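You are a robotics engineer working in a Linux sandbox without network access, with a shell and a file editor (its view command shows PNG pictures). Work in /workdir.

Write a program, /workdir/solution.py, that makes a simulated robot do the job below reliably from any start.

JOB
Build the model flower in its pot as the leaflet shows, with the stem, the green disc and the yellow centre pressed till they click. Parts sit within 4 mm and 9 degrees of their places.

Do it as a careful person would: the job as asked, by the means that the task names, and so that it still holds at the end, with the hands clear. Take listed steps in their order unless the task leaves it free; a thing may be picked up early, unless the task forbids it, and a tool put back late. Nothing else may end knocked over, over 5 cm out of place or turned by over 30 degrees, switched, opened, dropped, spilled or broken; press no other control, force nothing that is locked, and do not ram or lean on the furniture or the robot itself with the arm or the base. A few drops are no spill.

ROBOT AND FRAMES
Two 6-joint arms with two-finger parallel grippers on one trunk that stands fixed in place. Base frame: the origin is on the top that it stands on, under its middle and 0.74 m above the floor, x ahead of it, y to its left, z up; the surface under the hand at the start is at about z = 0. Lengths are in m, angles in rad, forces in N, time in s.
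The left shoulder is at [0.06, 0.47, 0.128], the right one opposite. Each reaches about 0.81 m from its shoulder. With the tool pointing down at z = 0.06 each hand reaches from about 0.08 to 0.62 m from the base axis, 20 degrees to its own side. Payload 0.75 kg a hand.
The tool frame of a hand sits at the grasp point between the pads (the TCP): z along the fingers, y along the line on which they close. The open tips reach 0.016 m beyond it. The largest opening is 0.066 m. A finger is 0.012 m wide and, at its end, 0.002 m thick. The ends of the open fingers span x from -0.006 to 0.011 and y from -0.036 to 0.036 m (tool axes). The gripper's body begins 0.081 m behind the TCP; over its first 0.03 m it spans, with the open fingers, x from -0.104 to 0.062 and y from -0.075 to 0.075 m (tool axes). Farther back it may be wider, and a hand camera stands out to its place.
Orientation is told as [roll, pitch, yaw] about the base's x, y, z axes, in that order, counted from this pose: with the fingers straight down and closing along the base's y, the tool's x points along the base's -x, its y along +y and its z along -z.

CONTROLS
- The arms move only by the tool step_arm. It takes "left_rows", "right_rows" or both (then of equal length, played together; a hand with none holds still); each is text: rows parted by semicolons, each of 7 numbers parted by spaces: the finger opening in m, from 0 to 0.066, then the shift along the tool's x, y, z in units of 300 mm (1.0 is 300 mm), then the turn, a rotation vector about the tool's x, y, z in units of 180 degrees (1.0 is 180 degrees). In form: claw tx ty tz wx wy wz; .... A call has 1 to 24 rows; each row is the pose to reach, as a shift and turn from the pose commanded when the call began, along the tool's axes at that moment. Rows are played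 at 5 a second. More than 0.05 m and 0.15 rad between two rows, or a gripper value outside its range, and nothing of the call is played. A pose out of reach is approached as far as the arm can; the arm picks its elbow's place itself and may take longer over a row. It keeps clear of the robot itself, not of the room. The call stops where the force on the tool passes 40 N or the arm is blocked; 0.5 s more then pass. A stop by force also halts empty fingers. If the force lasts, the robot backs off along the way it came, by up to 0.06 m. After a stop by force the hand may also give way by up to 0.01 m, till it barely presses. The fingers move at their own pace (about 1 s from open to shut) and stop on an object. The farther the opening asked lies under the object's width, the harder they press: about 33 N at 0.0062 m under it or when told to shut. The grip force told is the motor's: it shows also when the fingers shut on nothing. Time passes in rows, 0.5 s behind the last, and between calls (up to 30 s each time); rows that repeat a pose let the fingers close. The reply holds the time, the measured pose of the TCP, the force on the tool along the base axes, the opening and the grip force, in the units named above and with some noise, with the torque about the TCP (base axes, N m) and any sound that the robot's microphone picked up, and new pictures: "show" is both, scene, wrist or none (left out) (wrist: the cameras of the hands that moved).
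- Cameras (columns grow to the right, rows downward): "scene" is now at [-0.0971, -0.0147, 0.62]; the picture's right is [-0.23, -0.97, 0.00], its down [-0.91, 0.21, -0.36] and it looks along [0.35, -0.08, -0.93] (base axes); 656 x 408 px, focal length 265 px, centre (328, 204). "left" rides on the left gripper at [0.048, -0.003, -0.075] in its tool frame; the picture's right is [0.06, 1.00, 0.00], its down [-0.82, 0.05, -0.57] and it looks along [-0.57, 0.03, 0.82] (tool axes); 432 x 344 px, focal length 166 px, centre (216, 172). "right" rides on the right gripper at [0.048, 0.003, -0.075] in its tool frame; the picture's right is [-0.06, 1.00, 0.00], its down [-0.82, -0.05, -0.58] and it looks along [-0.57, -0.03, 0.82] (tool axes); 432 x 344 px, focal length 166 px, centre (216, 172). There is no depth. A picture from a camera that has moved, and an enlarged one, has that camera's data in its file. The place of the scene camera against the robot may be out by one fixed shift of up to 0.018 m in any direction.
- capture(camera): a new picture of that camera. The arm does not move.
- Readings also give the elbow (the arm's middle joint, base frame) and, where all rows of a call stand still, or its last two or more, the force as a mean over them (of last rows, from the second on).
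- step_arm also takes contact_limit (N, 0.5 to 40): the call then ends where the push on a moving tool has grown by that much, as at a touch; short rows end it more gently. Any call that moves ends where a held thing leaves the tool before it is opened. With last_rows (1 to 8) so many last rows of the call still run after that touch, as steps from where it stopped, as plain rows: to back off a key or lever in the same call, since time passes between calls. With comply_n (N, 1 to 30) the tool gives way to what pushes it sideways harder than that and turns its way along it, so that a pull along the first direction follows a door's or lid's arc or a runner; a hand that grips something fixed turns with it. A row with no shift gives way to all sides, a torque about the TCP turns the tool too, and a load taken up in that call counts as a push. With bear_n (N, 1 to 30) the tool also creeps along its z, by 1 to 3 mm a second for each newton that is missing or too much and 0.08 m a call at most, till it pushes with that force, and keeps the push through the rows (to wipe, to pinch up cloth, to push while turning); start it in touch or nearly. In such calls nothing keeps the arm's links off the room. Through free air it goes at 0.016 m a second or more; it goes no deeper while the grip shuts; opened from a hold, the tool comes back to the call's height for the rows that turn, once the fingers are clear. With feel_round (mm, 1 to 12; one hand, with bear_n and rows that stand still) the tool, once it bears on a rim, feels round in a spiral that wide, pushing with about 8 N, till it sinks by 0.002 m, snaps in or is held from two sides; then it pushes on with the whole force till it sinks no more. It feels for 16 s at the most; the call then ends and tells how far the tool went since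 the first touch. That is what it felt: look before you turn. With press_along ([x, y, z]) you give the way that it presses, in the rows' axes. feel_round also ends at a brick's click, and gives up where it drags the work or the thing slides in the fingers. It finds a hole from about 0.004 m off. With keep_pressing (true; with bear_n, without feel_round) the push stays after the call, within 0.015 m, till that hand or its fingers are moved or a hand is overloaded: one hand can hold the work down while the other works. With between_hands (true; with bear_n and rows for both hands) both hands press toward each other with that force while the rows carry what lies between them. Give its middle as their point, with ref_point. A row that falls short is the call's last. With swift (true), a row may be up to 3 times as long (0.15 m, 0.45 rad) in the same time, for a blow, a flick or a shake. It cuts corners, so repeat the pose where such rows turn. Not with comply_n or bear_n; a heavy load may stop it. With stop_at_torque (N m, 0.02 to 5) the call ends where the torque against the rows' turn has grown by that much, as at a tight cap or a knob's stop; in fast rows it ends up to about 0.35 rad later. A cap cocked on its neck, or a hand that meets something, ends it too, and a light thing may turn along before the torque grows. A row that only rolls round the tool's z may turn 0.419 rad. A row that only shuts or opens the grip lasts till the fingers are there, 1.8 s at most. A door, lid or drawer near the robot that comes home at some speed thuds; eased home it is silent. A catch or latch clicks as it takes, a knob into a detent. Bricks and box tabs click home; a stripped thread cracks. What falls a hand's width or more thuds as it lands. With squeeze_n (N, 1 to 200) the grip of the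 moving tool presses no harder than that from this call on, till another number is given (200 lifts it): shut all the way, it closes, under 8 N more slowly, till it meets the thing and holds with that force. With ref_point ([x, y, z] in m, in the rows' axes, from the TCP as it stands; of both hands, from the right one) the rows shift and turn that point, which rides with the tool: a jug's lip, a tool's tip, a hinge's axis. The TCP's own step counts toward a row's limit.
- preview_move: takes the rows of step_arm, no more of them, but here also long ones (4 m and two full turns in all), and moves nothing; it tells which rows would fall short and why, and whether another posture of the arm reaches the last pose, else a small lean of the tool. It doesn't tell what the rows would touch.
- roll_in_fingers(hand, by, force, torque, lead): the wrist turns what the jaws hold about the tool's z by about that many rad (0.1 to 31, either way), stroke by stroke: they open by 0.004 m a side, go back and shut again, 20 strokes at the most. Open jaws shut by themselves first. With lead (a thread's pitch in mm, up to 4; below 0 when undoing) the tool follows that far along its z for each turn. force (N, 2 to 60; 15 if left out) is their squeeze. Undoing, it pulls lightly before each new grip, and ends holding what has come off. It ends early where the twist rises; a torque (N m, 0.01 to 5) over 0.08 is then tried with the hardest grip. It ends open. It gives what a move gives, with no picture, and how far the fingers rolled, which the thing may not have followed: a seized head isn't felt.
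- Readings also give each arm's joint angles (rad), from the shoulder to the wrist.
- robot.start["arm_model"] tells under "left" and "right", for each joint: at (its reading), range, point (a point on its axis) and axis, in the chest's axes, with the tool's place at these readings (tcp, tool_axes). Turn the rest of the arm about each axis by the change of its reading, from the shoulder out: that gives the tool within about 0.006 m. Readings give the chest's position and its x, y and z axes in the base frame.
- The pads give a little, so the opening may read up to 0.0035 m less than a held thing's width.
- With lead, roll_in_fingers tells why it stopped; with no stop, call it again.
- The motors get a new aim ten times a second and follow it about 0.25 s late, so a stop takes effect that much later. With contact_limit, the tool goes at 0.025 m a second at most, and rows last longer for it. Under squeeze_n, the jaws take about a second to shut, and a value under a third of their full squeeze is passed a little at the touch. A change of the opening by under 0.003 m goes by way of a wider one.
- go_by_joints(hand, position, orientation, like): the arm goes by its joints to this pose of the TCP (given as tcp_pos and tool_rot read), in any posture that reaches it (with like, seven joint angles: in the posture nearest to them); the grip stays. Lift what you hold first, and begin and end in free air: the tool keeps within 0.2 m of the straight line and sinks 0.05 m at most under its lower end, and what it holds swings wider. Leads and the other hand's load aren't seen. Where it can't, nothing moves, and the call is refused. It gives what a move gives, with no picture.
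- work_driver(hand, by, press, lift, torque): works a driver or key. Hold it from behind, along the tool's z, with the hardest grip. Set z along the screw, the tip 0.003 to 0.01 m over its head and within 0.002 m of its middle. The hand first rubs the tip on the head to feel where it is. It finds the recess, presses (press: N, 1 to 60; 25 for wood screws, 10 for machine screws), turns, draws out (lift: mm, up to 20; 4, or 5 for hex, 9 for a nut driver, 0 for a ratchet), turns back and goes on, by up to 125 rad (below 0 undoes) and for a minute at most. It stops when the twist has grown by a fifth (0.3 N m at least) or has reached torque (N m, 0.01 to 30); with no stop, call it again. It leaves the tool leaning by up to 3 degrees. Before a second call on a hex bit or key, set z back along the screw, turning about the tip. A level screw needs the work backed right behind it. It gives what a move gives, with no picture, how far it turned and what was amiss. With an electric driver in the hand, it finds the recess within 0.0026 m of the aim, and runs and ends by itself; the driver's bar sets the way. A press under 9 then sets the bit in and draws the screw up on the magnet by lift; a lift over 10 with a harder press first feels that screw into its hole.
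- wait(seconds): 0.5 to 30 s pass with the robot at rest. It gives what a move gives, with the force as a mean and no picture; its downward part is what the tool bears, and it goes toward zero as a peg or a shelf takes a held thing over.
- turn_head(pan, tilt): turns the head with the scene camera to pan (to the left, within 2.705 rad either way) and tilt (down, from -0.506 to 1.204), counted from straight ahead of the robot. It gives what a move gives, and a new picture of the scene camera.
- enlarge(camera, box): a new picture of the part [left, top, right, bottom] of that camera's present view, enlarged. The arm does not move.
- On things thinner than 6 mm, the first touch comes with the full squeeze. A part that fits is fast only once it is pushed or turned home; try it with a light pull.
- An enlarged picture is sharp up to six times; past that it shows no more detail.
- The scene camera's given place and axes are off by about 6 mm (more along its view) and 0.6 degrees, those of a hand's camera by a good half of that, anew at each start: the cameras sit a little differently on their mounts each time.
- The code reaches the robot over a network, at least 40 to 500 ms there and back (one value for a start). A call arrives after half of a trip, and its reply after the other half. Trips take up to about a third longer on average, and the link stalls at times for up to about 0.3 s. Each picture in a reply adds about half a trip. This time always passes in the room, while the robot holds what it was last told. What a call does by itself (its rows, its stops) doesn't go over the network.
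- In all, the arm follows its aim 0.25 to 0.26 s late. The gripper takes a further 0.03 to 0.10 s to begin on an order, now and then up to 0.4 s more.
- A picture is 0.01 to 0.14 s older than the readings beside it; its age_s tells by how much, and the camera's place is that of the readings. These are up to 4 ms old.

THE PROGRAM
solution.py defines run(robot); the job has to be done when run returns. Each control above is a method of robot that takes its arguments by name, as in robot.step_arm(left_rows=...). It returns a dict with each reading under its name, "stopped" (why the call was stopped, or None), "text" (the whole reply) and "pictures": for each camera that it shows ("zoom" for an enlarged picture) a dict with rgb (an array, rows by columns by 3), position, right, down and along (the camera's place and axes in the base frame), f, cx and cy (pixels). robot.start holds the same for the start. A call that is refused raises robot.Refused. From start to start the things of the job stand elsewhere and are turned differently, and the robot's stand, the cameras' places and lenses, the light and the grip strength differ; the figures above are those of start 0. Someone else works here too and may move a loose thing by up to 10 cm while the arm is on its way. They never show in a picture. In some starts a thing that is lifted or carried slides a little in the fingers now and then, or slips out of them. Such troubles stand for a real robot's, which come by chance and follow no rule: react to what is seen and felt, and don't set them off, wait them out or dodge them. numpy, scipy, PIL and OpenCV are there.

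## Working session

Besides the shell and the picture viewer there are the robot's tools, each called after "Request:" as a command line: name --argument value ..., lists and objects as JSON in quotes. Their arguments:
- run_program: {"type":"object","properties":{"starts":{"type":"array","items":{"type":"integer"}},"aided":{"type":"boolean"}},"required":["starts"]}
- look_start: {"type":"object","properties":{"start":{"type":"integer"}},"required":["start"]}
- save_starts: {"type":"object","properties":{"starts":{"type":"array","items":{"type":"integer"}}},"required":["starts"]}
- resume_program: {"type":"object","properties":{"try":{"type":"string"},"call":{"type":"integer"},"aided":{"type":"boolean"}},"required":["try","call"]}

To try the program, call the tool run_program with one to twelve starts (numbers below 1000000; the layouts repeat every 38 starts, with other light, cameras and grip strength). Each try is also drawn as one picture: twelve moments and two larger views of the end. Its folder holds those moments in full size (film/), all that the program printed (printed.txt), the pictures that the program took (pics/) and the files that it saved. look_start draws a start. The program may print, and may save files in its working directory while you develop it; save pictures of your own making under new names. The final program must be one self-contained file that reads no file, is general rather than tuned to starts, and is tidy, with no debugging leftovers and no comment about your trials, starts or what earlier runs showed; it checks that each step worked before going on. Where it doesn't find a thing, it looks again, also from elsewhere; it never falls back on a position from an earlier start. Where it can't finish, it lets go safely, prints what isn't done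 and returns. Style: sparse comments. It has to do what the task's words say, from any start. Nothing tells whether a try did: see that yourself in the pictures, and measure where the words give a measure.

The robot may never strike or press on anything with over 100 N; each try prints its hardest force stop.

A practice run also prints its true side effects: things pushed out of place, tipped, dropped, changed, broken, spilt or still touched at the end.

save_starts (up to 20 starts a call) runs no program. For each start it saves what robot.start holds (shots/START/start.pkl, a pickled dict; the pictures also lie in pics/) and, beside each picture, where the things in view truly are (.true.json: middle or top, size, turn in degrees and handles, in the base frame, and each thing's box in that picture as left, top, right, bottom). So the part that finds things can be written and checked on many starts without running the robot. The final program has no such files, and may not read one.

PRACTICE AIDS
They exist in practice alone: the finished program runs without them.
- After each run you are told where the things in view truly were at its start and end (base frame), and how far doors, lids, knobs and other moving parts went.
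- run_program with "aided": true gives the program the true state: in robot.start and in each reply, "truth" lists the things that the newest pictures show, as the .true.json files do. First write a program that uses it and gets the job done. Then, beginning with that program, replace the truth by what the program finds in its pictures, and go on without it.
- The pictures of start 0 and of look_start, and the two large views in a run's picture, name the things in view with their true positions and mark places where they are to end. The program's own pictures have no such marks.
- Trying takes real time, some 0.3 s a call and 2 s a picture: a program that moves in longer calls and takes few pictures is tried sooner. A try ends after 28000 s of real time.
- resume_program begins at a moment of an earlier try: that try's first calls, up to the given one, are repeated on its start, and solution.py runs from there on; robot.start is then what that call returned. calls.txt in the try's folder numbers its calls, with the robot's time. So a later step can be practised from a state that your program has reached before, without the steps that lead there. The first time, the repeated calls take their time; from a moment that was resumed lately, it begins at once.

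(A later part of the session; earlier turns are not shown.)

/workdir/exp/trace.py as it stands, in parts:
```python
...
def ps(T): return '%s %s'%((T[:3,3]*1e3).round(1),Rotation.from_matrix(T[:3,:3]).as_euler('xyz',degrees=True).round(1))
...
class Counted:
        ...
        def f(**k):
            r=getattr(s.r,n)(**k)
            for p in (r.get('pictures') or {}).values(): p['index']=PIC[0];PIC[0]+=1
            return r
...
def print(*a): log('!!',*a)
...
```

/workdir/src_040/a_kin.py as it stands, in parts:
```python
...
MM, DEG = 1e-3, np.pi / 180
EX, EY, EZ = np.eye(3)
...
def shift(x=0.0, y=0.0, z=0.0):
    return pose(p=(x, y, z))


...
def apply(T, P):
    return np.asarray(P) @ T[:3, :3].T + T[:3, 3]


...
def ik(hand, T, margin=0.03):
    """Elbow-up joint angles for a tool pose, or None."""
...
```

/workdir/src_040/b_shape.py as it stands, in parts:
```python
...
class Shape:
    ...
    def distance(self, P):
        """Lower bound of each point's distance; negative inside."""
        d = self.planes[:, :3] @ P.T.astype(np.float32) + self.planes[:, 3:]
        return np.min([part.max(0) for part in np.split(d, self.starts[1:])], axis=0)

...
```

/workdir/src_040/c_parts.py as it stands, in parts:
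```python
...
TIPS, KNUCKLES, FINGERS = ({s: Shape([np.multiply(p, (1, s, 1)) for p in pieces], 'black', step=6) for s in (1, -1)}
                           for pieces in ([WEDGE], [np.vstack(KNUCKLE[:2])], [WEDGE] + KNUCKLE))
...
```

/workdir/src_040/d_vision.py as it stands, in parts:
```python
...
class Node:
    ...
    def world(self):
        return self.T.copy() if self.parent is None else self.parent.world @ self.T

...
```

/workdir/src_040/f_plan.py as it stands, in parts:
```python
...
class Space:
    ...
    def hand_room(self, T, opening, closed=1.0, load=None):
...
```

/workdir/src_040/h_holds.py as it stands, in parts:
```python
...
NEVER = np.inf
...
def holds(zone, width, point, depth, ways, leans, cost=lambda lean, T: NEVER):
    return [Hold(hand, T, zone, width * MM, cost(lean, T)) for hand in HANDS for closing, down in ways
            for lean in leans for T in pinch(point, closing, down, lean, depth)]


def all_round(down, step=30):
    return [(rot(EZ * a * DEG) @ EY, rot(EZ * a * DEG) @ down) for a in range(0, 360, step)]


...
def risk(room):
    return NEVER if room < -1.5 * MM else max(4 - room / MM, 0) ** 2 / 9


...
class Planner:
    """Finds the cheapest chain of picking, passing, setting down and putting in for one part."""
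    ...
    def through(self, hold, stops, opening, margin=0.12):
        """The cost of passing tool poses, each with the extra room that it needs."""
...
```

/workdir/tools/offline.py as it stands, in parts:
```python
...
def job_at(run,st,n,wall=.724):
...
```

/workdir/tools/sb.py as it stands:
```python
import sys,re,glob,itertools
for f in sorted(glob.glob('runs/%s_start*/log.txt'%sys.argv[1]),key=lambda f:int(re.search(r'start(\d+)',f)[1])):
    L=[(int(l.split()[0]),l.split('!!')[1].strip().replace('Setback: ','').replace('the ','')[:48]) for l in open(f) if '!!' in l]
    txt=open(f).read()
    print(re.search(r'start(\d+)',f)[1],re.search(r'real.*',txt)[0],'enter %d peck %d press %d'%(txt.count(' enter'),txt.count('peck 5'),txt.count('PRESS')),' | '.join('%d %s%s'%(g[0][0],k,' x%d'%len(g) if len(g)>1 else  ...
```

Request:
run_program --starts '[3011,3042,3046,3051,3061,3062,3065,3066,3075,3076,3077,3059]' --aided true

```text
start 3011: the program ran to its end; ended at 1084 s after 839 calls; force stops 0; side effects: none; picture: runs/040_start3011/film.png
truly, at the start (base frame, m): weighted flower pot middle [0.347, 0.011, 0.033], turned 136.0 degrees; model petal middle [0.118, 0.051, 0.003], turned -49.0 degrees; model petal middle [0.189, 0.002, 0.003], turned -98.0 degrees; model petal middle [0.004, 0.165, 0.003], turned 18.0 degrees; model petal middle [0.222, 0.174, 0.016], turned 85.0 degrees; model petal middle [0.266, -0.244, 0.009], turned -140.0 degrees; model petal middle [0.301, -0.114, 0.006], turned 75.0 degrees; model petal middle [0.475, -0.376, 0.003], turned -123.0 degrees; model petal middle [0.134, -0.29, 0.003], turned -94.0 degrees; model leaf middle [0.189, 0.297, 0.022], turned 172.0 degrees; model leaf middle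 [0.294, -0.366, 0.008], turned -29.0 degrees; model stem middle [0.344, 0.16, 0.075], turned -89.0 degrees; slotted blossom disc middle [0.435, -0.274, 0.019], turned -167.0 degrees; yellow flower centre middle [0.332, 0.417, 0.011], turned 126.0 degrees; stem parts board middle [0.283, 0.219, 0.012], turned -89.0 degrees; blossom parts board middle [0.28, -0.245, 0.012], turned -90.0 degrees
truly, at the end (base frame, m): weighted flower pot middle [0.347, 0.011, 0.033], turned 136.0 degrees; model petal middle [0.384, -0.025, 0.2], turned -45.0 degrees; model petal middle [0.347, -0.041, 0.2], turned -90.0 degrees; model petal middle [0.31, 0.047, 0.2], turned 135.0 degrees; model petal middle [0.296, 0.01, 0.2], turned -180.0 degrees; model petal middle [0.346, 0.063, 0.2], turned 90.0 degrees; model petal middle [0.383, 0.048, 0.2], turned 45.0 degrees; model petal middle [0.311, -0.026, 0.2], turned -135.0 degrees; model petal middle [0.399, 0.012, 0.2], turned 1.0 degrees; model leaf middle [0.302, 0.054, 0.091], turned 136.0 degrees; model leaf middle [0.392, -0.032, 0.091], turned -44.0 degrees; model stem middle [0.347, 0.011, 0.117], turned 47.0 degrees; slotted blossom disc middle [0.347, 0.011, 0.19], turned -135.0 degrees; yellow flower centre middle [0.347, 0.011, 0.211], turned -37.0 degrees; blossom parts board middle [0.28, -0.247, 0.012], turned -90.0 degrees; stem parts board middle [0.283, 0.219, 0.012], turned -89.0 degrees
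 1083 !! The flower is built.

start 3042: the program ran to its end; ended at 1116 s after 847 calls; force stops 0; side effects: none; picture: runs/040_start3042/film.png
truly, at the start (base frame, m): weighted flower pot middle [0.342, -0.041, 0.033], turned 8.0 degrees; model petal middle [0.335, 0.131, 0.009], turned 97.0 degrees; model petal middle [0.294, 0.357, 0.003], turned 41.0 degrees; model petal middle [0.102, 0.19, 0.003], turned -56.0 degrees; model petal middle [0.114, 0.034, 0.003], turned -14.0 degrees; model petal middle [0.289, -0.326, 0.009], turned 96.0 degrees; model petal middle [0.461, -0.447, 0.003], turned -39.0 degrees; model petal middle [0.434, -0.228, 0.009], turned 81.0 degrees; model petal middle [0.233, -0.064, 0.003], turned 5.0 degrees; model leaf middle [0.349, 0.286, 0.009], turned 5.0 degrees; model leaf middle [0.392, -0.312, 0.011], turned -166.0 degrees; model stem middle [0.39, 0.115, 0.075], turned -90.0 degrees; slotted blossom disc middle [0.093, -0.154, 0.019], turned -134.0 degrees; yellow flower centre middle [0.528, 0.2, 0.011], turned 51.0 degrees; stem parts board middle [0.33, 0.175, 0.012], turned -90.0 degrees; blossom parts board middle [0.33, -0.295, 0.012], turned -90.0 degrees
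truly, at the end (base frame, m): weighted flower pot middle [0.342, -0.04, 0.033], turned 8.0 degrees; model petal middle [0.301, -0.009, 0.2], turned 143.0 degrees; model petal middle [0.384, -0.071, 0.2], turned -37.0 degrees; model petal middle [0.349, -0.091, 0.2], turned -82.0 degrees; model petal middle [0.312, -0.082, 0.2], turned -127.0 degrees; model petal middle [0.373, 0.001, 0.2], turned 53.0 degrees; model petal middle [0.393, -0.032, 0.2], turned 8.0 degrees; model petal middle [0.334, 0.011, 0.2], turned 98.0 degrees; model petal middle [0.291, -0.048, 0.2], turned -172.0 degrees; model leaf middle [0.28, -0.049, 0.091], turned -172.0 degrees; model leaf middle [0.404, -0.031, 0.091], turned 8.0 degrees; model stem middle [0.342, -0.04, 0.117], turned -83.0 degrees; slotted blossom disc middle [0.342, -0.04, 0.19], turned -172.0 degrees; yellow flower centre middle [0.342, -0.04, 0.211], turned 90.0 degrees; blossom parts board middle [0.33, -0.295, 0.012], turned -90.0 degrees; stem parts board middle [0.33, 0.175, 0.012], turned -90.0 degrees
 1115 !! The flower is built.

start 3046: the program ran to its end; ended at 1191 s after 856 calls; force stops 0; side effects: none; picture: runs/040_start3046/film.png
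truly, at the start (base frame, m): weighted flower pot middle [0.252, 0.006, 0.033], turned -94.0 degrees; model petal middle [0.146, 0.143, 0.006], turned -124.0 degrees; model petal middle [0.1, 0.253, 0.011], turned 22.0 degrees; model petal middle [0.198, 0.231, 0.009], turned -63.0 degrees; model petal middle [0.262, 0.436, 0.003], turned -33.0 degrees; model petal middle [0.359, -0.232, 0.007], turned -81.0 degrees; model petal middle [0.313, -0.368, 0.003], turned -75.0 degrees; model petal middle [0.139, 0.003, 0.003], turned -34.0 degrees; model petal middle [0.089, -0.347, 0.003], turned 103.0 degrees; model leaf middle [0.315, 0.096, 0.005], turned -147.0 degrees; model leaf middle [0.058, -0.156, 0.008], turned 29.0 degrees; model stem middle [0.29, 0.215, 0.075], turned -90.0 degrees; slotted blossom disc middle [0.321, -0.114, 0.025], turned 105.0 degrees; yellow flower centre middle [0.3, 0.3, 0.017], turned -54.0 degrees; model flower leaflet middle [0.501, 0.067, 0.133], turned -90.0 degrees; blossom parts board middle [0.204, -0.19, 0.012], turned -92.0 degrees
truly, at the end (base frame, m): weighted flower pot middle [0.252, 0.006, 0.033], turned -94.0 degrees; model petal middle [0.212, -0.027, 0.2], turned -140.0 degrees; model petal middle [0.303, 0.002, 0.2], turned -5.0 degrees; model petal middle [0.285, -0.033, 0.2], turned -50.0 degrees; model petal middle [0.247, -0.045, 0.2], turned -95.0 degrees; model petal middle [0.291, 0.04, 0.2], turned 40.0 degrees; model petal middle [0.256, 0.058, 0.2], turned 85.0 degrees; model petal middle [0.219, 0.046, 0.2], turned 130.0 degrees; model petal middle [0.2, 0.011, 0.2], turned 175.0 degrees; model leaf middle [0.256, 0.069, 0.091], turned 86.0 degrees; model leaf middle [0.248, -0.056, 0.091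], turned -94.0 degrees; model stem middle [0.252, 0.006, 0.117], turned 87.0 degrees; slotted blossom disc middle [0.252, 0.006, 0.19], turned 85.0 degrees; yellow flower centre middle [0.252, 0.006, 0.211], turned -89.0 degrees; stem parts board middle [0.23, 0.275, 0.012], turned -90.0 degrees; blossom parts board middle [0.204, -0.19, 0.012], turned -92.0 degrees
 1190 !! The flower is built.

start 3051: the program ran to its end; ended at 486 s after 381 calls; force stops 0; side effects: none; picture: runs/040_start3051/film.png
truly, at the start (base frame, m): weighted flower pot middle [0.342, -0.033, 0.033], turned -174.0 degrees; model petal middle [0.292, 0.221, 0.009], turned 134.0 degrees; model petal middle [0.312, 0.367, 0.003], turned 104.0 degrees; model petal middle [0.405, 0.031, 0.007], turned -160.0 degrees; model petal middle [0.084, 0.044, 0.003], turned 68.0 degrees; model petal middle [0.332, -0.173, 0.006], turned 67.0 degrees; model petal middle [0.402, -0.336, 0.017], turned -131.0 degrees; model petal middle [0.246, -0.285, 0.011], turned 14.0 degrees; model petal middle [0.222, -0.206, 0.012], turned 91.0 degrees; model leaf middle [0.199, 0.27, 0.008], turned -61.0 degrees; model leaf middle [0.376, -0.508, 0.005], turned -24.0 degrees; model stem middle [0.39, 0.115, 0.075], turned -90.0 degrees; slotted blossom disc middle [0.504, -0.345, 0.019], turned 52.0 degrees; yellow flower centre middle [0.22, 0.01, 0.011], turned -178.0 degrees; stem parts board middle [0.33, 0.175, 0.012], turned -90.0 degrees; blossom parts board middle [0.352, -0.294, 0.012], turned -90.0 degrees
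truly, at the end (base frame, m): weighted flower pot middle [0.342, -0.033, 0.033], turned -174.0 degrees; model petal middle [0.292, 0.221, 0.009], turned 134.0 degrees; model petal middle [0.312, 0.367, 0.003], turned 104.0 degrees; model petal middle [0.405, 0.031, 0.007], turned -160.0 degrees; model petal middle [0.084, 0.044, 0.003], turned 68.0 degrees; model petal middle [0.332, -0.173, 0.006], turned 67.0 degrees; model petal middle [0.402, -0.336, 0.017], turned -131.0 degrees; model petal middle [0.246, -0.285, 0.011], turned 14.0 degrees; model petal middle [0.222, -0.206, 0.012], turned 91.0 degrees; model leaf middle [0.28, -0.04, 0.091], turned -174.0 degrees; model leaf middle [0.405, -0.027, 0.093], turned 6.0 degrees; model stem middle [0.342, -0.033, 0.117], turned -85.0 degrees; slotted blossom disc middle [0.504, -0.345, 0.019], turned 52.0 degrees; yellow flower centre middle [0.22, 0.01, 0.011], turned -178.0 degrees; blossom parts board middle [0.352, -0.294, 0.012], turned -90.0 degrees; stem parts board middle [0.33, 0.175, 0.012], turned -90.0 degrees
  486 !! Not done: leaf, disc, petal, petal, petal, petal, petal, petal, petal, petal, centre.

start 3061: the program ran to its end; ended at 1266 s after 859 calls; force stops 0; side effects: none; picture: runs/040_start3061/film.png
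truly, at the start (base frame, m): weighted flower pot middle [0.202, -0.063, 0.033], turned -155.0 degrees; model petal middle [0.067, 0.131, 0.003], turned -62.0 degrees; model petal middle [0.241, 0.047, 0.006], turned -89.0 degrees; model petal middle [0.205, 0.368, 0.003], turned 41.0 degrees; model petal middle [0.199, 0.216, 0.009], turned 161.0 degrees; model petal middle [0.169, -0.198, 0.02], turned -4.0 degrees; model petal middle [0.207, -0.272, 0.009], turned -89.0 degrees; model petal middle [0.284, -0.328, 0.009], turned -51.0 degrees; model petal middle [0.215, -0.415, 0.006], turned -116.0 degrees; model leaf middle [0.292, 0.275, 0.026], turned 158.0 degrees; model leaf middle [0.209, -0.499, 0.005], turned 144.0 degrees; model stem middle [0.29, 0.115, 0.075], turned -90.0 degrees; slotted blossom disc middle [0.331, -0.205, 0.025], turned -118.0 degrees; yellow flower centre middle [0.348, -0.044, 0.011], turned -89.0 degrees; model flower leaflet middle [0.504, -0.046, 0.133], turned -91.0 degrees; stem parts board middle [0.23, 0.175, 0.012], turned -90.0 degrees
truly, at the end (base frame, m): weighted flower pot middle [0.203, -0.064, 0.033], turned -154.0 degrees; model petal middle [0.186, -0.112, 0.2], turned -110.0 degrees; model petal middle [0.225, -0.11, 0.2], turned -65.0 degrees; model petal middle [0.181, -0.017, 0.2], turned 115.0 degrees; model petal middle [0.252, -0.081, 0.2], turned -20.0 degrees; model petal middle [0.155, -0.046, 0.2], turned 160.0 degrees; model petal middle [0.157, -0.086, 0.2], turned -155.0 degrees; model petal middle [0.221, -0.015, 0.2], turned 70.0 degrees; model petal middle [0.25, -0.042, 0.2], turned 25.0 degrees; model leaf middle [0.26, -0.036, 0.091], turned 26.0 degrees; model leaf middle [0.147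, -0.091, 0.091], turned -154.0 degrees; model stem middle [0.203, -0.064, 0.117], turned 115.0 degrees; slotted blossom disc middle [0.203, -0.064, 0.19], turned -65.0 degrees; yellow flower centre middle [0.203, -0.064, 0.211], turned -121.0 degrees; blossom parts board middle [0.234, -0.281, 0.012], turned -94.0 degrees; door lever middle [0.672, 0.712, 0.281], turned to -0.0 degrees (shut 0.0, open 40.0)
truly, parts that move: door lever turns from 0 (shut) to 40 (open) degrees: -0 at the start, -0 to -0 on the way, -0 at the end
 1264 !! The flower is built.

start 3062: the program ran to its end; ended at 1389 s after 793 calls; force stops 0; side effects: none; picture: runs/040_start3062/film.png
truly, at the start (base frame, m): weighted flower pot middle [0.253, -0.027, 0.033], turned -159.0 degrees; model petal middle [0.137, 0.218, 0.006], turned 140.0 degrees; model petal middle [0.135, 0.308, 0.006], turned -156.0 degrees; model petal middle [0.388, 0.052, 0.003], turned -151.0 degrees; model petal middle [0.195, 0.102, 0.006], turned -117.0 degrees; model petal middle [0.158, -0.191, 0.008], turned 1.0 degrees; model petal middle [0.299, -0.266, 0.009], turned -160.0 degrees; model petal middle [0.159, -0.274, 0.007], turned 118.0 degrees; model petal middle [0.187, -0.372, 0.003], turned -1.0 degrees; model leaf middle [0.323, 0.343, 0.008], turned 149.0 degrees; model leaf middle [0.111, -0.257, 0.014], turned 101.0 degrees; model stem middle [0.338, 0.158, 0.075], turned -92.0 degrees; slotted blossom disc middle [0.378, -0.338, 0.025], turned -5.0 degrees; yellow flower centre middle [0.281, 0.22, 0.017], turned 133.0 degrees; model flower leaflet middle [0.542, 0.029, 0.133], turned -89.0 degrees; stem parts board middle [0.28, 0.22, 0.012], turned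 -92.0 degrees
truly, at the end (base frame, m): weighted flower pot middle [0.253, -0.027, 0.033], turned -159.0 degrees; model petal middle [0.234, 0.021, 0.2], turned 111.0 degrees; model petal middle [0.231, -0.074, 0.2], turned -114.0 degrees; model petal middle [0.3, -0.048, 0.2], turned -24.0 degrees; model petal middle [0.271, -0.075, 0.2], turned -69.0 degrees; model petal middle [0.274, 0.02, 0.2], turned 66.0 degrees; model petal middle [0.205, -0.006, 0.2], turned 156.0 degrees; model petal middle [0.301, -0.009, 0.2], turned 20.0 degrees; model petal middle [0.204, -0.045, 0.2], turned -159.0 degrees; model leaf middle [0.194, -0.049, 0.091], turned -159.0 degrees; model leaf middle [0.311, -0.005, 0.091], turned 21.0 degrees; model stem middle [0.253, -0.027, 0.117], turned 109.0 degrees; slotted blossom disc middle [0.253, -0.027, 0.19], turned 21.0 degrees; yellow flower centre middle [0.253, -0.027, 0.211], turned -24.0 degrees; blossom parts board middle [0.295, -0.238, 0.012], turned -88.0 degrees; stem parts board middle [0.28, 0.22, 0.012], turned -92.0 degrees
 1384 !! The flower is built.

start 3065: the program ran to its end; ended at 1392 s after 867 calls; force stops 0; side effects: none; picture: runs/040_start3065/film.png
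truly, at the start (base frame, m): weighted flower pot middle [0.308, -0.051, 0.033], turned 79.0 degrees; model petal middle [0.203, 0.334, 0.008], turned -71.0 degrees; model petal middle [0.201, -0.006, 0.003], turned 121.0 degrees; model petal middle [0.308, 0.261, 0.013], turned 178.0 degrees; model petal middle [0.082, 0.32, 0.003], turned 22.0 degrees; model petal middle [0.25, -0.441, 0.003], turned 18.0 degrees; model petal middle [0.206, -0.256, 0.009], turned 104.0 degrees; model petal middle [0.028, -0.176, 0.003], turned -48.0 degrees; model petal middle [0.416, -0.243, 0.007], turned -60.0 degrees; model leaf middle [0.195, 0.083, 0.008], turned -129.0 degrees; model leaf middle [0.331, -0.188, 0.011], turned 28.0 degrees; model stem middle [0.34, 0.165, 0.075], turned -90.0 degrees; slotted blossom disc middle [0.374, 0.059, 0.019], turned 92.0 degrees; yellow flower centre middle [0.394, 0.161, 0.017], turned 160.0 degrees; stem parts board middle [0.28, 0.225, 0.012], turned -90.0 degrees; model flower leaflet middle [0.549, 0.015, 0.133], turned -90.0 degrees
truly, at the end (base frame, m): weighted flower pot middle [0.308, -0.051, 0.033], turned 80.0 degrees; model petal middle [0.257, -0.041, 0.2], turned 169.0 degrees; model petal middle [0.265, -0.08, 0.2], turned -145.0 degrees; model petal middle [0.359, -0.061, 0.2], turned -11.0 degrees; model petal middle [0.337, -0.094, 0.2], turned -55.0 degrees; model petal middle [0.279, -0.009, 0.2], turned 124.0 degrees; model petal middle [0.317, 0.0, 0.2], turned 79.0 degrees; model petal middle [0.35, -0.022, 0.2], turned 34.0 degrees; model petal middle [0.299, -0.102, 0.2], turned -101.0 degrees; model leaf middle [0.297, -0.113, 0.091], turned -100.0 degrees; model leaf middle [0.319, 0.01, 0.091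], turned 80.0 degrees; model stem middle [0.308, -0.051, 0.117], turned 170.0 degrees; slotted blossom disc middle [0.308, -0.051, 0.19], turned 169.0 degrees; yellow flower centre middle [0.308, -0.051, 0.211], turned 88.0 degrees; blossom parts board middle [0.28, -0.245, 0.012], turned -90.0 degrees; stem parts board middle [0.28, 0.225, 0.012], turned -90.0 degrees
 1390 !! The flower is built.

start 3066: the program ran to its end; ended at 1250 s after 805 calls; force stops 0; side effects: none; picture: runs/040_start3066/film.png
truly, at the start (base frame, m): weighted flower pot middle [0.292, 0.059, 0.033], turned 168.0 degrees; model petal middle [0.244, 0.334, 0.02], turned 1.0 degrees; model petal middle [0.567, 0.302, 0.003], turned -30.0 degrees; model petal middle [0.389, 0.269, 0.009], turned 72.0 degrees; model petal middle [0.262, 0.163, 0.018], turned 126.0 degrees; model petal middle [0.322, -0.167, 0.009], turned 108.0 degrees; model petal middle [0.271, -0.038, 0.003], turned 169.0 degrees; model petal middle [0.428, -0.371, 0.003], turned 112.0 degrees; model petal middle [0.256, -0.378, 0.003], turned -85.0 degrees; model leaf middle [0.278, 0.447, 0.005], turned 31.0 degrees; model leaf middle [0.382, -0.174, 0.019], turned 126.0 degrees; model stem middle [0.376, 0.199, 0.075], turned -89.0 degrees; slotted blossom disc middle [0.182, -0.377, 0.019], turned -174.0 degrees; yellow flower centre middle [0.172, 0.275, 0.013], turned -94.0 degrees; blossom parts board middle [0.33, -0.195, 0.012], turned -90.0 degrees; model flower leaflet middle [0.588, -0.003, 0.133], turned -90.0 degrees
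truly, at the end (base frame, m): weighted flower pot middle [0.292, 0.059, 0.033], turned 167.0 degrees; model petal middle [0.28, 0.009, 0.2], turned -103.0 degrees; model petal middle [0.342, 0.047, 0.2], turned -13.0 degrees; model petal middle [0.318, 0.015, 0.2], turned -58.0 degrees; model petal middle [0.242, 0.071, 0.2], turned 167.0 degrees; model petal middle [0.304, 0.109, 0.2], turned 77.0 degrees; model petal middle [0.265, 0.104, 0.2], turned 122.0 degrees; model petal middle [0.248, 0.032, 0.2], turned -148.0 degrees; model petal middle [0.336, 0.087, 0.2], turned 32.0 degrees; model leaf middle [0.353, 0.045, 0.091], turned -14.0 degrees; model leaf middle [0.231, 0.074, 0.091], turned 167.0 degrees; model stem middle [0.292, 0.059, 0.117], turned 77.0 degrees; slotted blossom disc middle [0.292, 0.059, 0.19], turned 77.0 degrees; yellow flower centre middle [0.292, 0.059, 0.211], turned 12.0 degrees; stem parts board middle [0.315, 0.258, 0.012], turned -89.0 degrees; blossom parts board middle [0.33, -0.195, 0.012], turned -90.0 degrees
 1248 !! The flower is built.

start 3075: the program ran to its end; ended at 1342 s after 845 calls; force stops 0; side effects: none; picture: runs/040_start3075/film.png
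truly, at the start (base frame, m): weighted flower pot middle [0.245, -0.019, 0.033], turned -136.0 degrees; model petal middle [0.305, 0.35, 0.006], turned 96.0 degrees; model petal middle [0.237, 0.196, 0.009], turned -82.0 degrees; model petal middle [0.417, 0.323, 0.007], turned 91.0 degrees; model petal middle [0.356, 0.215, 0.009], turned -150.0 degrees; model petal middle [0.237, -0.442, 0.003], turned -53.0 degrees; model petal middle [0.055, -0.148, 0.003], turned 99.0 degrees; model petal middle [0.125, -0.309, 0.008], turned -136.0 degrees; model petal middle [0.344, -0.371, 0.005], turned 170.0 degrees; model leaf middle [0.214, 0.301, 0.011], turned 59.0 degrees; model leaf middle [0.406, -0.257, 0.01], turned 115.0 degrees; model stem middle [0.344, 0.156, 0.075], turned -83.0 degrees; slotted blossom disc middle [0.298, -0.226, 0.025], turned -134.0 degrees; yellow flower centre middle [0.375, 0.028, 0.011], turned -108.0 degrees; model flower leaflet middle [0.545, -0.048, 0.133], turned -93.0 degrees; stem parts board middle [0.277, 0.207, 0.012], turned -83.0 degrees
truly, at the end (base frame, m): weighted flower pot middle [0.244, -0.02, 0.033], turned -136.0 degrees; model petal middle [0.281, -0.056, 0.2], turned -45.0 degrees; model petal middle [0.245, -0.071, 0.2], turned -90.0 degrees; model petal middle [0.193, -0.019, 0.2], turned 180.0 degrees; model petal middle [0.208, 0.017, 0.2], turned 135.0 degrees; model petal middle [0.208, -0.056, 0.2], turned -135.0 degrees; model petal middle [0.245, 0.032, 0.2], turned 90.0 degrees; model petal middle [0.296, -0.02, 0.2], turned 0.0 degrees; model petal middle [0.281, 0.017, 0.2], turned 45.0 degrees; model leaf middle [0.29, 0.024, 0.091], turned 44.0 degrees; model leaf middle [0.2, -0.063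, 0.091], turned -136.0 degrees; model stem middle [0.244, -0.02, 0.117], turned 43.0 degrees; slotted blossom disc middle [0.244, -0.02, 0.19], turned -135.0 degrees; yellow flower centre middle [0.244, -0.02, 0.211], turned -65.0 degrees; blossom parts board middle [0.269, -0.247, 0.012], turned -92.0 degrees; stem parts board middle [0.277, 0.207, 0.012], turned -83.0 degrees
 1339 !! The flower is built.

start 3076: the program ran to its end; ended at 1138 s after 836 calls; force stops 0; side effects: none; picture: runs/040_start3076/film.png
truly, at the start (base frame, m): weighted flower pot middle [0.299, 0.02, 0.033], turned 53.0 degrees; model petal middle [0.114, 0.125, 0.003], turned -23.0 degrees; model petal middle [0.346, 0.128, 0.003], turned 17.0 degrees; model petal middle [0.219, 0.434, 0.003], turned 39.0 degrees; model petal middle [0.262, 0.121, 0.003], turned -178.0 degrees; model petal middle [0.161, -0.105, 0.006], turned -149.0 degrees; model petal middle [0.215, -0.387, 0.003], turned -75.0 degrees; model petal middle [0.217, -0.221, 0.012], turned 95.0 degrees; model petal middle [0.403, -0.383, 0.003], turned 70.0 degrees; model leaf middle [0.299, 0.256, 0.02], turned 147.0 degrees; model leaf middle [0.333, -0.239, 0.015], turned 75.0 degrees; model stem middle [0.39, 0.215, 0.075], turned -90.0 degrees; slotted blossom disc middle [0.391, -0.124, 0.025], turned -155.0 degrees; yellow flower centre middle [0.136, 0.31, 0.011], turned 140.0 degrees; blossom parts board middle [0.303, -0.186, 0.012], turned -89.0 degrees; stem parts board middle [0.33, 0.275, 0.012], turned -90.0 degrees
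truly, at the end (base frame, m): weighted flower pot middle [0.299, 0.02, 0.033], turned 54.0 degrees; model petal middle [0.307, -0.031, 0.2], turned -81.0 degrees; model petal middle [0.34, -0.01, 0.2], turned -36.0 degrees; model petal middle [0.257, 0.05, 0.2], turned 144.0 degrees; model petal middle [0.291, 0.071, 0.2], turned 99.0 degrees; model petal middle [0.248, 0.013, 0.2], turned -171.0 degrees; model petal middle [0.35, 0.029, 0.2], turned 9.0 degrees; model petal middle [0.268, -0.022, 0.2], turned -126.0 degrees; model petal middle [0.329, 0.062, 0.2], turned 54.0 degrees; model leaf middle [0.336, 0.071, 0.091], turned 54.0 degrees; model leaf middle [0.262, -0.03, 0.091], turned -126.0 degrees; model stem middle [0.299, 0.02, 0.117], turned 53.0 degrees; slotted blossom disc middle [0.299, 0.02, 0.19], turned -126.0 degrees; yellow flower centre middle [0.299, 0.02, 0.211], turned -15.0 degrees; stem parts board middle [0.33, 0.275, 0.012], turned -90.0 degrees; blossom parts board middle [0.303, -0.186, 0.012], turned -89.0 degrees
 1137 !! The flower is built.

start 3077: the program ran to its end; ended at 1451 s after 836 calls; force stops 0; side effects: none; picture: runs/040_start3077/film.png
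truly, at the start (base frame, m): weighted flower pot middle [0.23, 0.008, 0.033], turned -80.0 degrees; model petal middle [0.027, 0.161, 0.003], turned -42.0 degrees; model petal middle [0.385, 0.084, 0.003], turned 4.0 degrees; model petal middle [0.352, 0.394, 0.003], turned -81.0 degrees; model petal middle [0.246, 0.223, 0.009], turned 144.0 degrees; model petal middle [0.326, 0.007, 0.003], turned -104.0 degrees; model petal middle [0.366, -0.415, 0.003], turned 11.0 degrees; model petal middle [0.077, -0.164, 0.003], turned 107.0 degrees; model petal middle [0.25, -0.432, 0.003], turned -5.0 degrees; model leaf middle [0.414, 0.235, 0.009], turned 76.0 degrees; model leaf middle [0.231, -0.065, 0.014], turned 8.0 degrees; model stem middle [0.34, 0.165, 0.075], turned -90.0 degrees; slotted blossom disc middle [0.319, -0.331, 0.025], turned -65.0 degrees; yellow flower centre middle [0.202, 0.397, 0.011], turned 174.0 degrees; blossom parts board middle [0.293, -0.238, 0.012], turned -90.0 degrees; model flower leaflet middle [0.541, 0.0, 0.133], turned -89.0 degrees
truly, at the end (base frame, m): weighted flower pot middle [0.23, 0.008, 0.033], turned -79.0 degrees; model petal middle [0.272, -0.022, 0.2], turned -35.0 degrees; model petal middle [0.179, -0.002, 0.2], turned -170.0 degrees; model petal middle [0.239, -0.043, 0.2], turned -80.0 degrees; model petal middle [0.2, -0.035, 0.2], turned -125.0 degrees; model petal middle [0.187, 0.037, 0.2], turned 145.0 degrees; model petal middle [0.28, 0.017, 0.2], turned 10.0 degrees; model petal middle [0.221, 0.058, 0.2], turned 100.0 degrees; model petal middle [0.259, 0.05, 0.2], turned 55.0 degrees; model leaf middle [0.241, -0.054, 0.091], turned -79.0 degrees; model leaf middle [0.218, 0.069, 0.091],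 turned 101.0 degrees; model stem middle [0.23, 0.008, 0.117], turned 100.0 degrees; slotted blossom disc middle [0.23, 0.008, 0.19], turned 10.0 degrees; yellow flower centre middle [0.23, 0.008, 0.211], turned -87.0 degrees; blossom parts board middle [0.293, -0.238, 0.012], turned -90.0 degrees; stem parts board middle [0.28, 0.225, 0.012], turned -90.0 degrees
 1447 !! The flower is built.

start 3059: the program ran to its end; ended at 1184 s after 841 calls; force stops 0; side effects: none; picture: runs/040_start3059/film.png
truly, at the start (base frame, m): weighted flower pot middle [0.246, -0.037, 0.033], turned 69.0 degrees; model petal middle [0.372, 0.116, 0.003], turned 19.0 degrees; model petal middle [0.051, 0.246, 0.003], turned -82.0 degrees; model petal middle [0.142, 0.186, 0.012], turned 46.0 degrees; model petal middle [0.291, 0.118, 0.006], turned -53.0 degrees; model petal middle [0.489, -0.232, 0.003], turned 163.0 degrees; model petal middle [0.376, -0.147, 0.01], turned 89.0 degrees; model petal middle [0.349, -0.024, 0.003], turned 69.0 degrees; model petal middle [0.287, -0.46, 0.003], turned -60.0 degrees; model leaf middle [0.28, 0.367, 0.008], turned 160.0 degrees; model leaf middle [0.125, -0.321, 0.005], turned -93.0 degrees; model stem middle [0.332, 0.187, 0.075], turned -84.0 degrees; slotted blossom disc middle [0.213, -0.324, 0.026], turned 79.0 degrees; yellow flower centre middle [0.406, 0.276, 0.013], turned -85.0 degrees; stem parts board middle [0.266, 0.24, 0.012], turned -84.0 degrees; blossom parts board middle [0.286, -0.236, 0.012], turned -90.0 degrees
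truly, at the end (base frame, m): weighted flower pot middle [0.246, -0.037, 0.033], turned 67.0 degrees; model petal middle [0.263, -0.086, 0.2], turned -70.0 degrees; model petal middle [0.199, -0.015, 0.2], turned 155.0 degrees; model petal middle [0.227, 0.011, 0.2], turned 110.0 degrees; model petal middle [0.292, -0.059, 0.2], turned -25.0 degrees; model petal middle [0.224, -0.084, 0.2], turned -115.0 degrees; model petal middle [0.294, -0.019, 0.2], turned 20.0 degrees; model petal middle [0.197, -0.055, 0.2], turned -160.0 degrees; model petal middle [0.267, 0.01, 0.2], turned 65.0 degrees; model leaf middle [0.222, -0.095, 0.091], turned -113.0 degrees; model leaf middle [0.27, 0.02, 0.091], turned 67.0 degrees; model stem middle [0.246, -0.037, 0.117], turned 65.0 degrees; slotted blossom disc middle [0.246, -0.037, 0.19], turned 65.0 degrees; yellow flower centre middle [0.246, -0.037, 0.211], turned -149.0 degrees; blossom parts board middle [0.286, -0.236, 0.012], turned -90.0 degrees; stem parts board middle [0.266, 0.24, 0.012], turned -84.0 degrees
 1182 !! The flower is built.
```

```bash
cd /workdir; python3 tools/sb.py 040; python3 tools/lg.py 040 3051 150 500 | cut -c1-380 | head -8
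```

```text
3011 real 1060 cpu 111 enter 13 peck 13 press 1 1083 The flower is built.
3042 real 1052 cpu 115 enter 13 peck 13 press 1 1115 The flower is built.
3046 real 1098 cpu 118 enter 14 peck 14 press 0 1190 The flower is built.
3051 real 493 cpu 48 enter 3 peck 3 press 14 354 cannot get at leaf to press it. x14 | 486 Not done: leaf, disc, petal, petal, petal, petal
3059 real 1124 cpu 118 enter 13 peck 13 press 1 1182 The flower is built.
3061 real 1147 cpu 120 enter 14 peck 14 press 0 1264 The flower is built.
3062 real 1166 cpu 107 enter 13 peck 14 press 2 1384 The flower is built.
3065 real 1200 cpu 124 enter 13 peck 13 press 0 1390 The flower is built.
3066 real 1097 cpu 111 enter 13 peck 13 press 0 1248 The flower is built.
3075 real 1156 cpu 113 enter 13 peck 15 press 0 320 right hand missed leaf. | 1122 left hand missed petal. | 1339 The flower is built.
3076 real 1094 cpu 113 enter 13 peck 13 press 2 1137 The flower is built.
3077 real 1198 cpu 111 enter 13 peck 13 press 0 1447 The flower is built.

152 #21 b1 l12 pot(341,-33;6) pin#22 leaf(67,224,15;-1,51,-53).89 <pick r:b34:-8- ins r:b34:-8-> aim#27(1.1,-1.7,1.3).80 g32.9 <ins r:b34:-8-> w#29(1.4,3.3,43.7) w#30(-0.3,-0.2,16.7) pe5(0.7,-0.1,10.0) w#31(0.5,0.2,10.0) pe2(0.7,-0.4,-0.1) w#32(-0.1,-0.3,1.3) sits#33(-0.1,-0.1,1.2;-1,3,-1)T 
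233 #34 b2 l11 pot(341,-33;6) pin#35 leaf(338,-490,13;1,50,-23).85 <pick r:r10:-45+ pass l:b4:52- ins l:b4:52-> aim#39(0.4,-0.5,-0.6).85 g10.7 <rest r:b34:-8- ins r:b34:-8-> 
277 #42 b2 l11 pot(341,-33;6) pin#43 leaf(61,-195,13;1,50,8).82 <pick r:b34:-8- ins r:b34:-8-> aim#47(0,0.3,-0.6).78 g32.6 <ins r:b34:-8-> w#49(1.4,0.4,42.6) w#50(0.1,0.4,18.6) pe5(-0.8,-0.6,5.9) w#51(-0.4,-0.4,5.8) pe2(0.5,-0.1,4.1) w#52(-0.4,-0.1,4.8) sits#53(-0.4,-0.3,3.1;1,4,-0)T 
343 #54 b3 l10 pot(341,-33;6) SECURE leaf sits#55(0.6,0,3.3;0,4,-0)T PRESS leaf !! cannot get at the leaf to press it. 
354 #56 b3 l10 pot(342,-33;6) SECURE leaf sits#57(0.4,-0.2,2.7;1,4,1)T PRESS leaf !! cannot get at the leaf to press it. 
364 #58 b3 l10 pot(342,-33;6) SECURE leaf sits#59(0.7,0,3.0;0,4,-0)T PRESS leaf !! cannot get at the leaf to press it. 
375 #60 b3 l10 pot(342,-34;6) SECURE leaf sits#61(0.6,0,3.1;-1,4,-1)T PRESS leaf !! cannot get at the leaf to press it. 
```

```bash
cd /workdir; cat > tmp/u7.py <<'E'
exec(open('/workdir/tools/offline.py').read())
j=job_at('040',3051,54);b=j.bench;part=b.built[-1]
print(ps(part.world))
pl=Planner(b,part,{},[],j.rng)
def opts(point,leans,ways=all_round(-EZ)):
    out=[]
    for hold in holds('top',0,point,0.5,ways,leans):
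        T=part.world@hold.T
        own=min(part.shape.distance(apply(hold.T,f.dots)).min() for f in FINGERS.values())
        q=ik(hold.hand,T,.12)
        if q is None: continue
        c=pl.through(hold,[(T,-2)],0),pl.through(hold,[(shift(z=.03)@T,3)],.04),pl.through(hold,[(shift(z=.03)@T,3)],.015),risk(own+2*MM)
        out.append((hold.hand,np.round(hold.T[:3,2],2),round(float(hold.T[2,0]),1),np.round(c,1),round(pl.spaces[hold.hand].hand_room(T,0)*1e3,1)))
    return out
for o in opts((-2.5,0,15.3),(5,20,35,50,65)):
    if o[3][0]<NEVER: print(o)
E
python3 tmp/u7.py
```

```text
[367.8 -30.4  68.2] [1.1 4.5 6.1]
('left', array([-0.29, -0.5 , -0.82]), 0.6, array([0.4, inf, 1.1, 0.7]), np.float64(6.3))
('left', array([-0.29, -0.5 , -0.82]), -0.6, array([0.4, inf, 2.2, 0.7]), np.float64(2.8))
('left', array([-0.38, -0.66, -0.64]), 0.8, array([0.5, inf, 0.6, 1. ]), np.float64(11.8))
('left', array([-0.38, -0.66, -0.64]), -0.8, array([0.5, inf, 0.6, 0.7]), np.float64(11.0))
('left', array([-0.45, -0.78, -0.42]), -0.9, array([0.7, inf, 0.7, 0.8]), np.float64(13.4))
('left', array([-0.  , -0.57, -0.82]), 0.6, array([2.8, inf, inf, 0.7]), np.float64(-2.6))
('left', array([-0.  , -0.77, -0.64]), 0.8, array([0.6, inf, 3.6, 0.7]), np.float64(5.0))
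('left', array([-0.  , -0.77, -0.64]), -0.8, array([0.5, inf, inf, 0.7]), np.float64(2.0))
('left', array([-0.  , -0.91, -0.42]), 0.9, array([0.8, inf, 1.4, 0.7]), np.float64(1.7))
('left', array([-0.  , -0.91, -0.42]), -0.9, array([0.9, inf, 1.7, 0.7]), np.float64(9.9))
('right', array([ 0.45,  0.78, -0.42]), 0.9, array([1.5, inf, inf, 0.7]), np.float64(1.0))
('right', array([ 0.45,  0.78, -0.42]), -0.9, array([1.8, inf, inf, 0.7]), np.float64(0.8))
('right', array([ 0.  ,  0.57, -0.82]), 0.6, array([1. , inf, inf, 0.7]), np.float64(-0.3))
('right', array([ 0.  ,  0.57, -0.82]), -0.6, array([2.9, inf, inf, 0.7]), np.float64(-2.8))
('right', array([ 0.  ,  0.77, -0.64]), 0.8, array([0.6, inf, 2.4, 0.7]), np.float64(5.7))
('right', array([ 0.  ,  0.77, -0.64]), -0.8, array([0.6, inf, 3.4, 0.7]), np.float64(3.1))
('right', array([ 0.  ,  0.91, -0.42]), 0.9, array([0.7, inf, 0.9, 0.7]), np.float64(3.0))
('right', array([ 0.  ,  0.91, -0.42]), -0.9, array([0.8, inf, 1.2, 0.7]), np.float64(11.0))
('right', array([-0.17,  0.3 , -0.94]), 0.3, array([2.1, inf, inf, 0.7]), np.float64(-2.0))
('right', array([-0.29,  0.5 , -0.82]), 0.6, array([0.4, inf, 0.9, 0.7]), np.float64(8.4))
('right', array([-0.29,  0.5 , -0.82]), -0.6, array([0.4, inf, 1.6, 0.7]), np.float64(4.1))
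('right', array([-0.38,  0.66, -0.64]), 0.8, array([0.5, inf, 0.5, 1. ]), np.float64(11.9))
('right', array([-0.38,  0.66, -0.64]), -0.8, array([0.6, inf, 0.6, 0.7]), np.float64(11.1))
('right', array([-0.45,  0.78, -0.42]), 0.9, array([1.1, 3. , 1. , 1.1]), np.float64(-0.2))
('right', array([-0.45,  0.78, -0.42]), -0.9, array([0.7, 3. , 0.7, 0.8]), np.float64(4.9))
('right', array([-0.3 ,  0.17, -0.94]), 0.3, array([0.9, inf, inf, 0.7]), np.float64(6.6))
('right', array([-0.3 ,  0.17, -0.94]), -0.3, array([0.9, inf, inf, 0.7]), np.float64(2.3))
```

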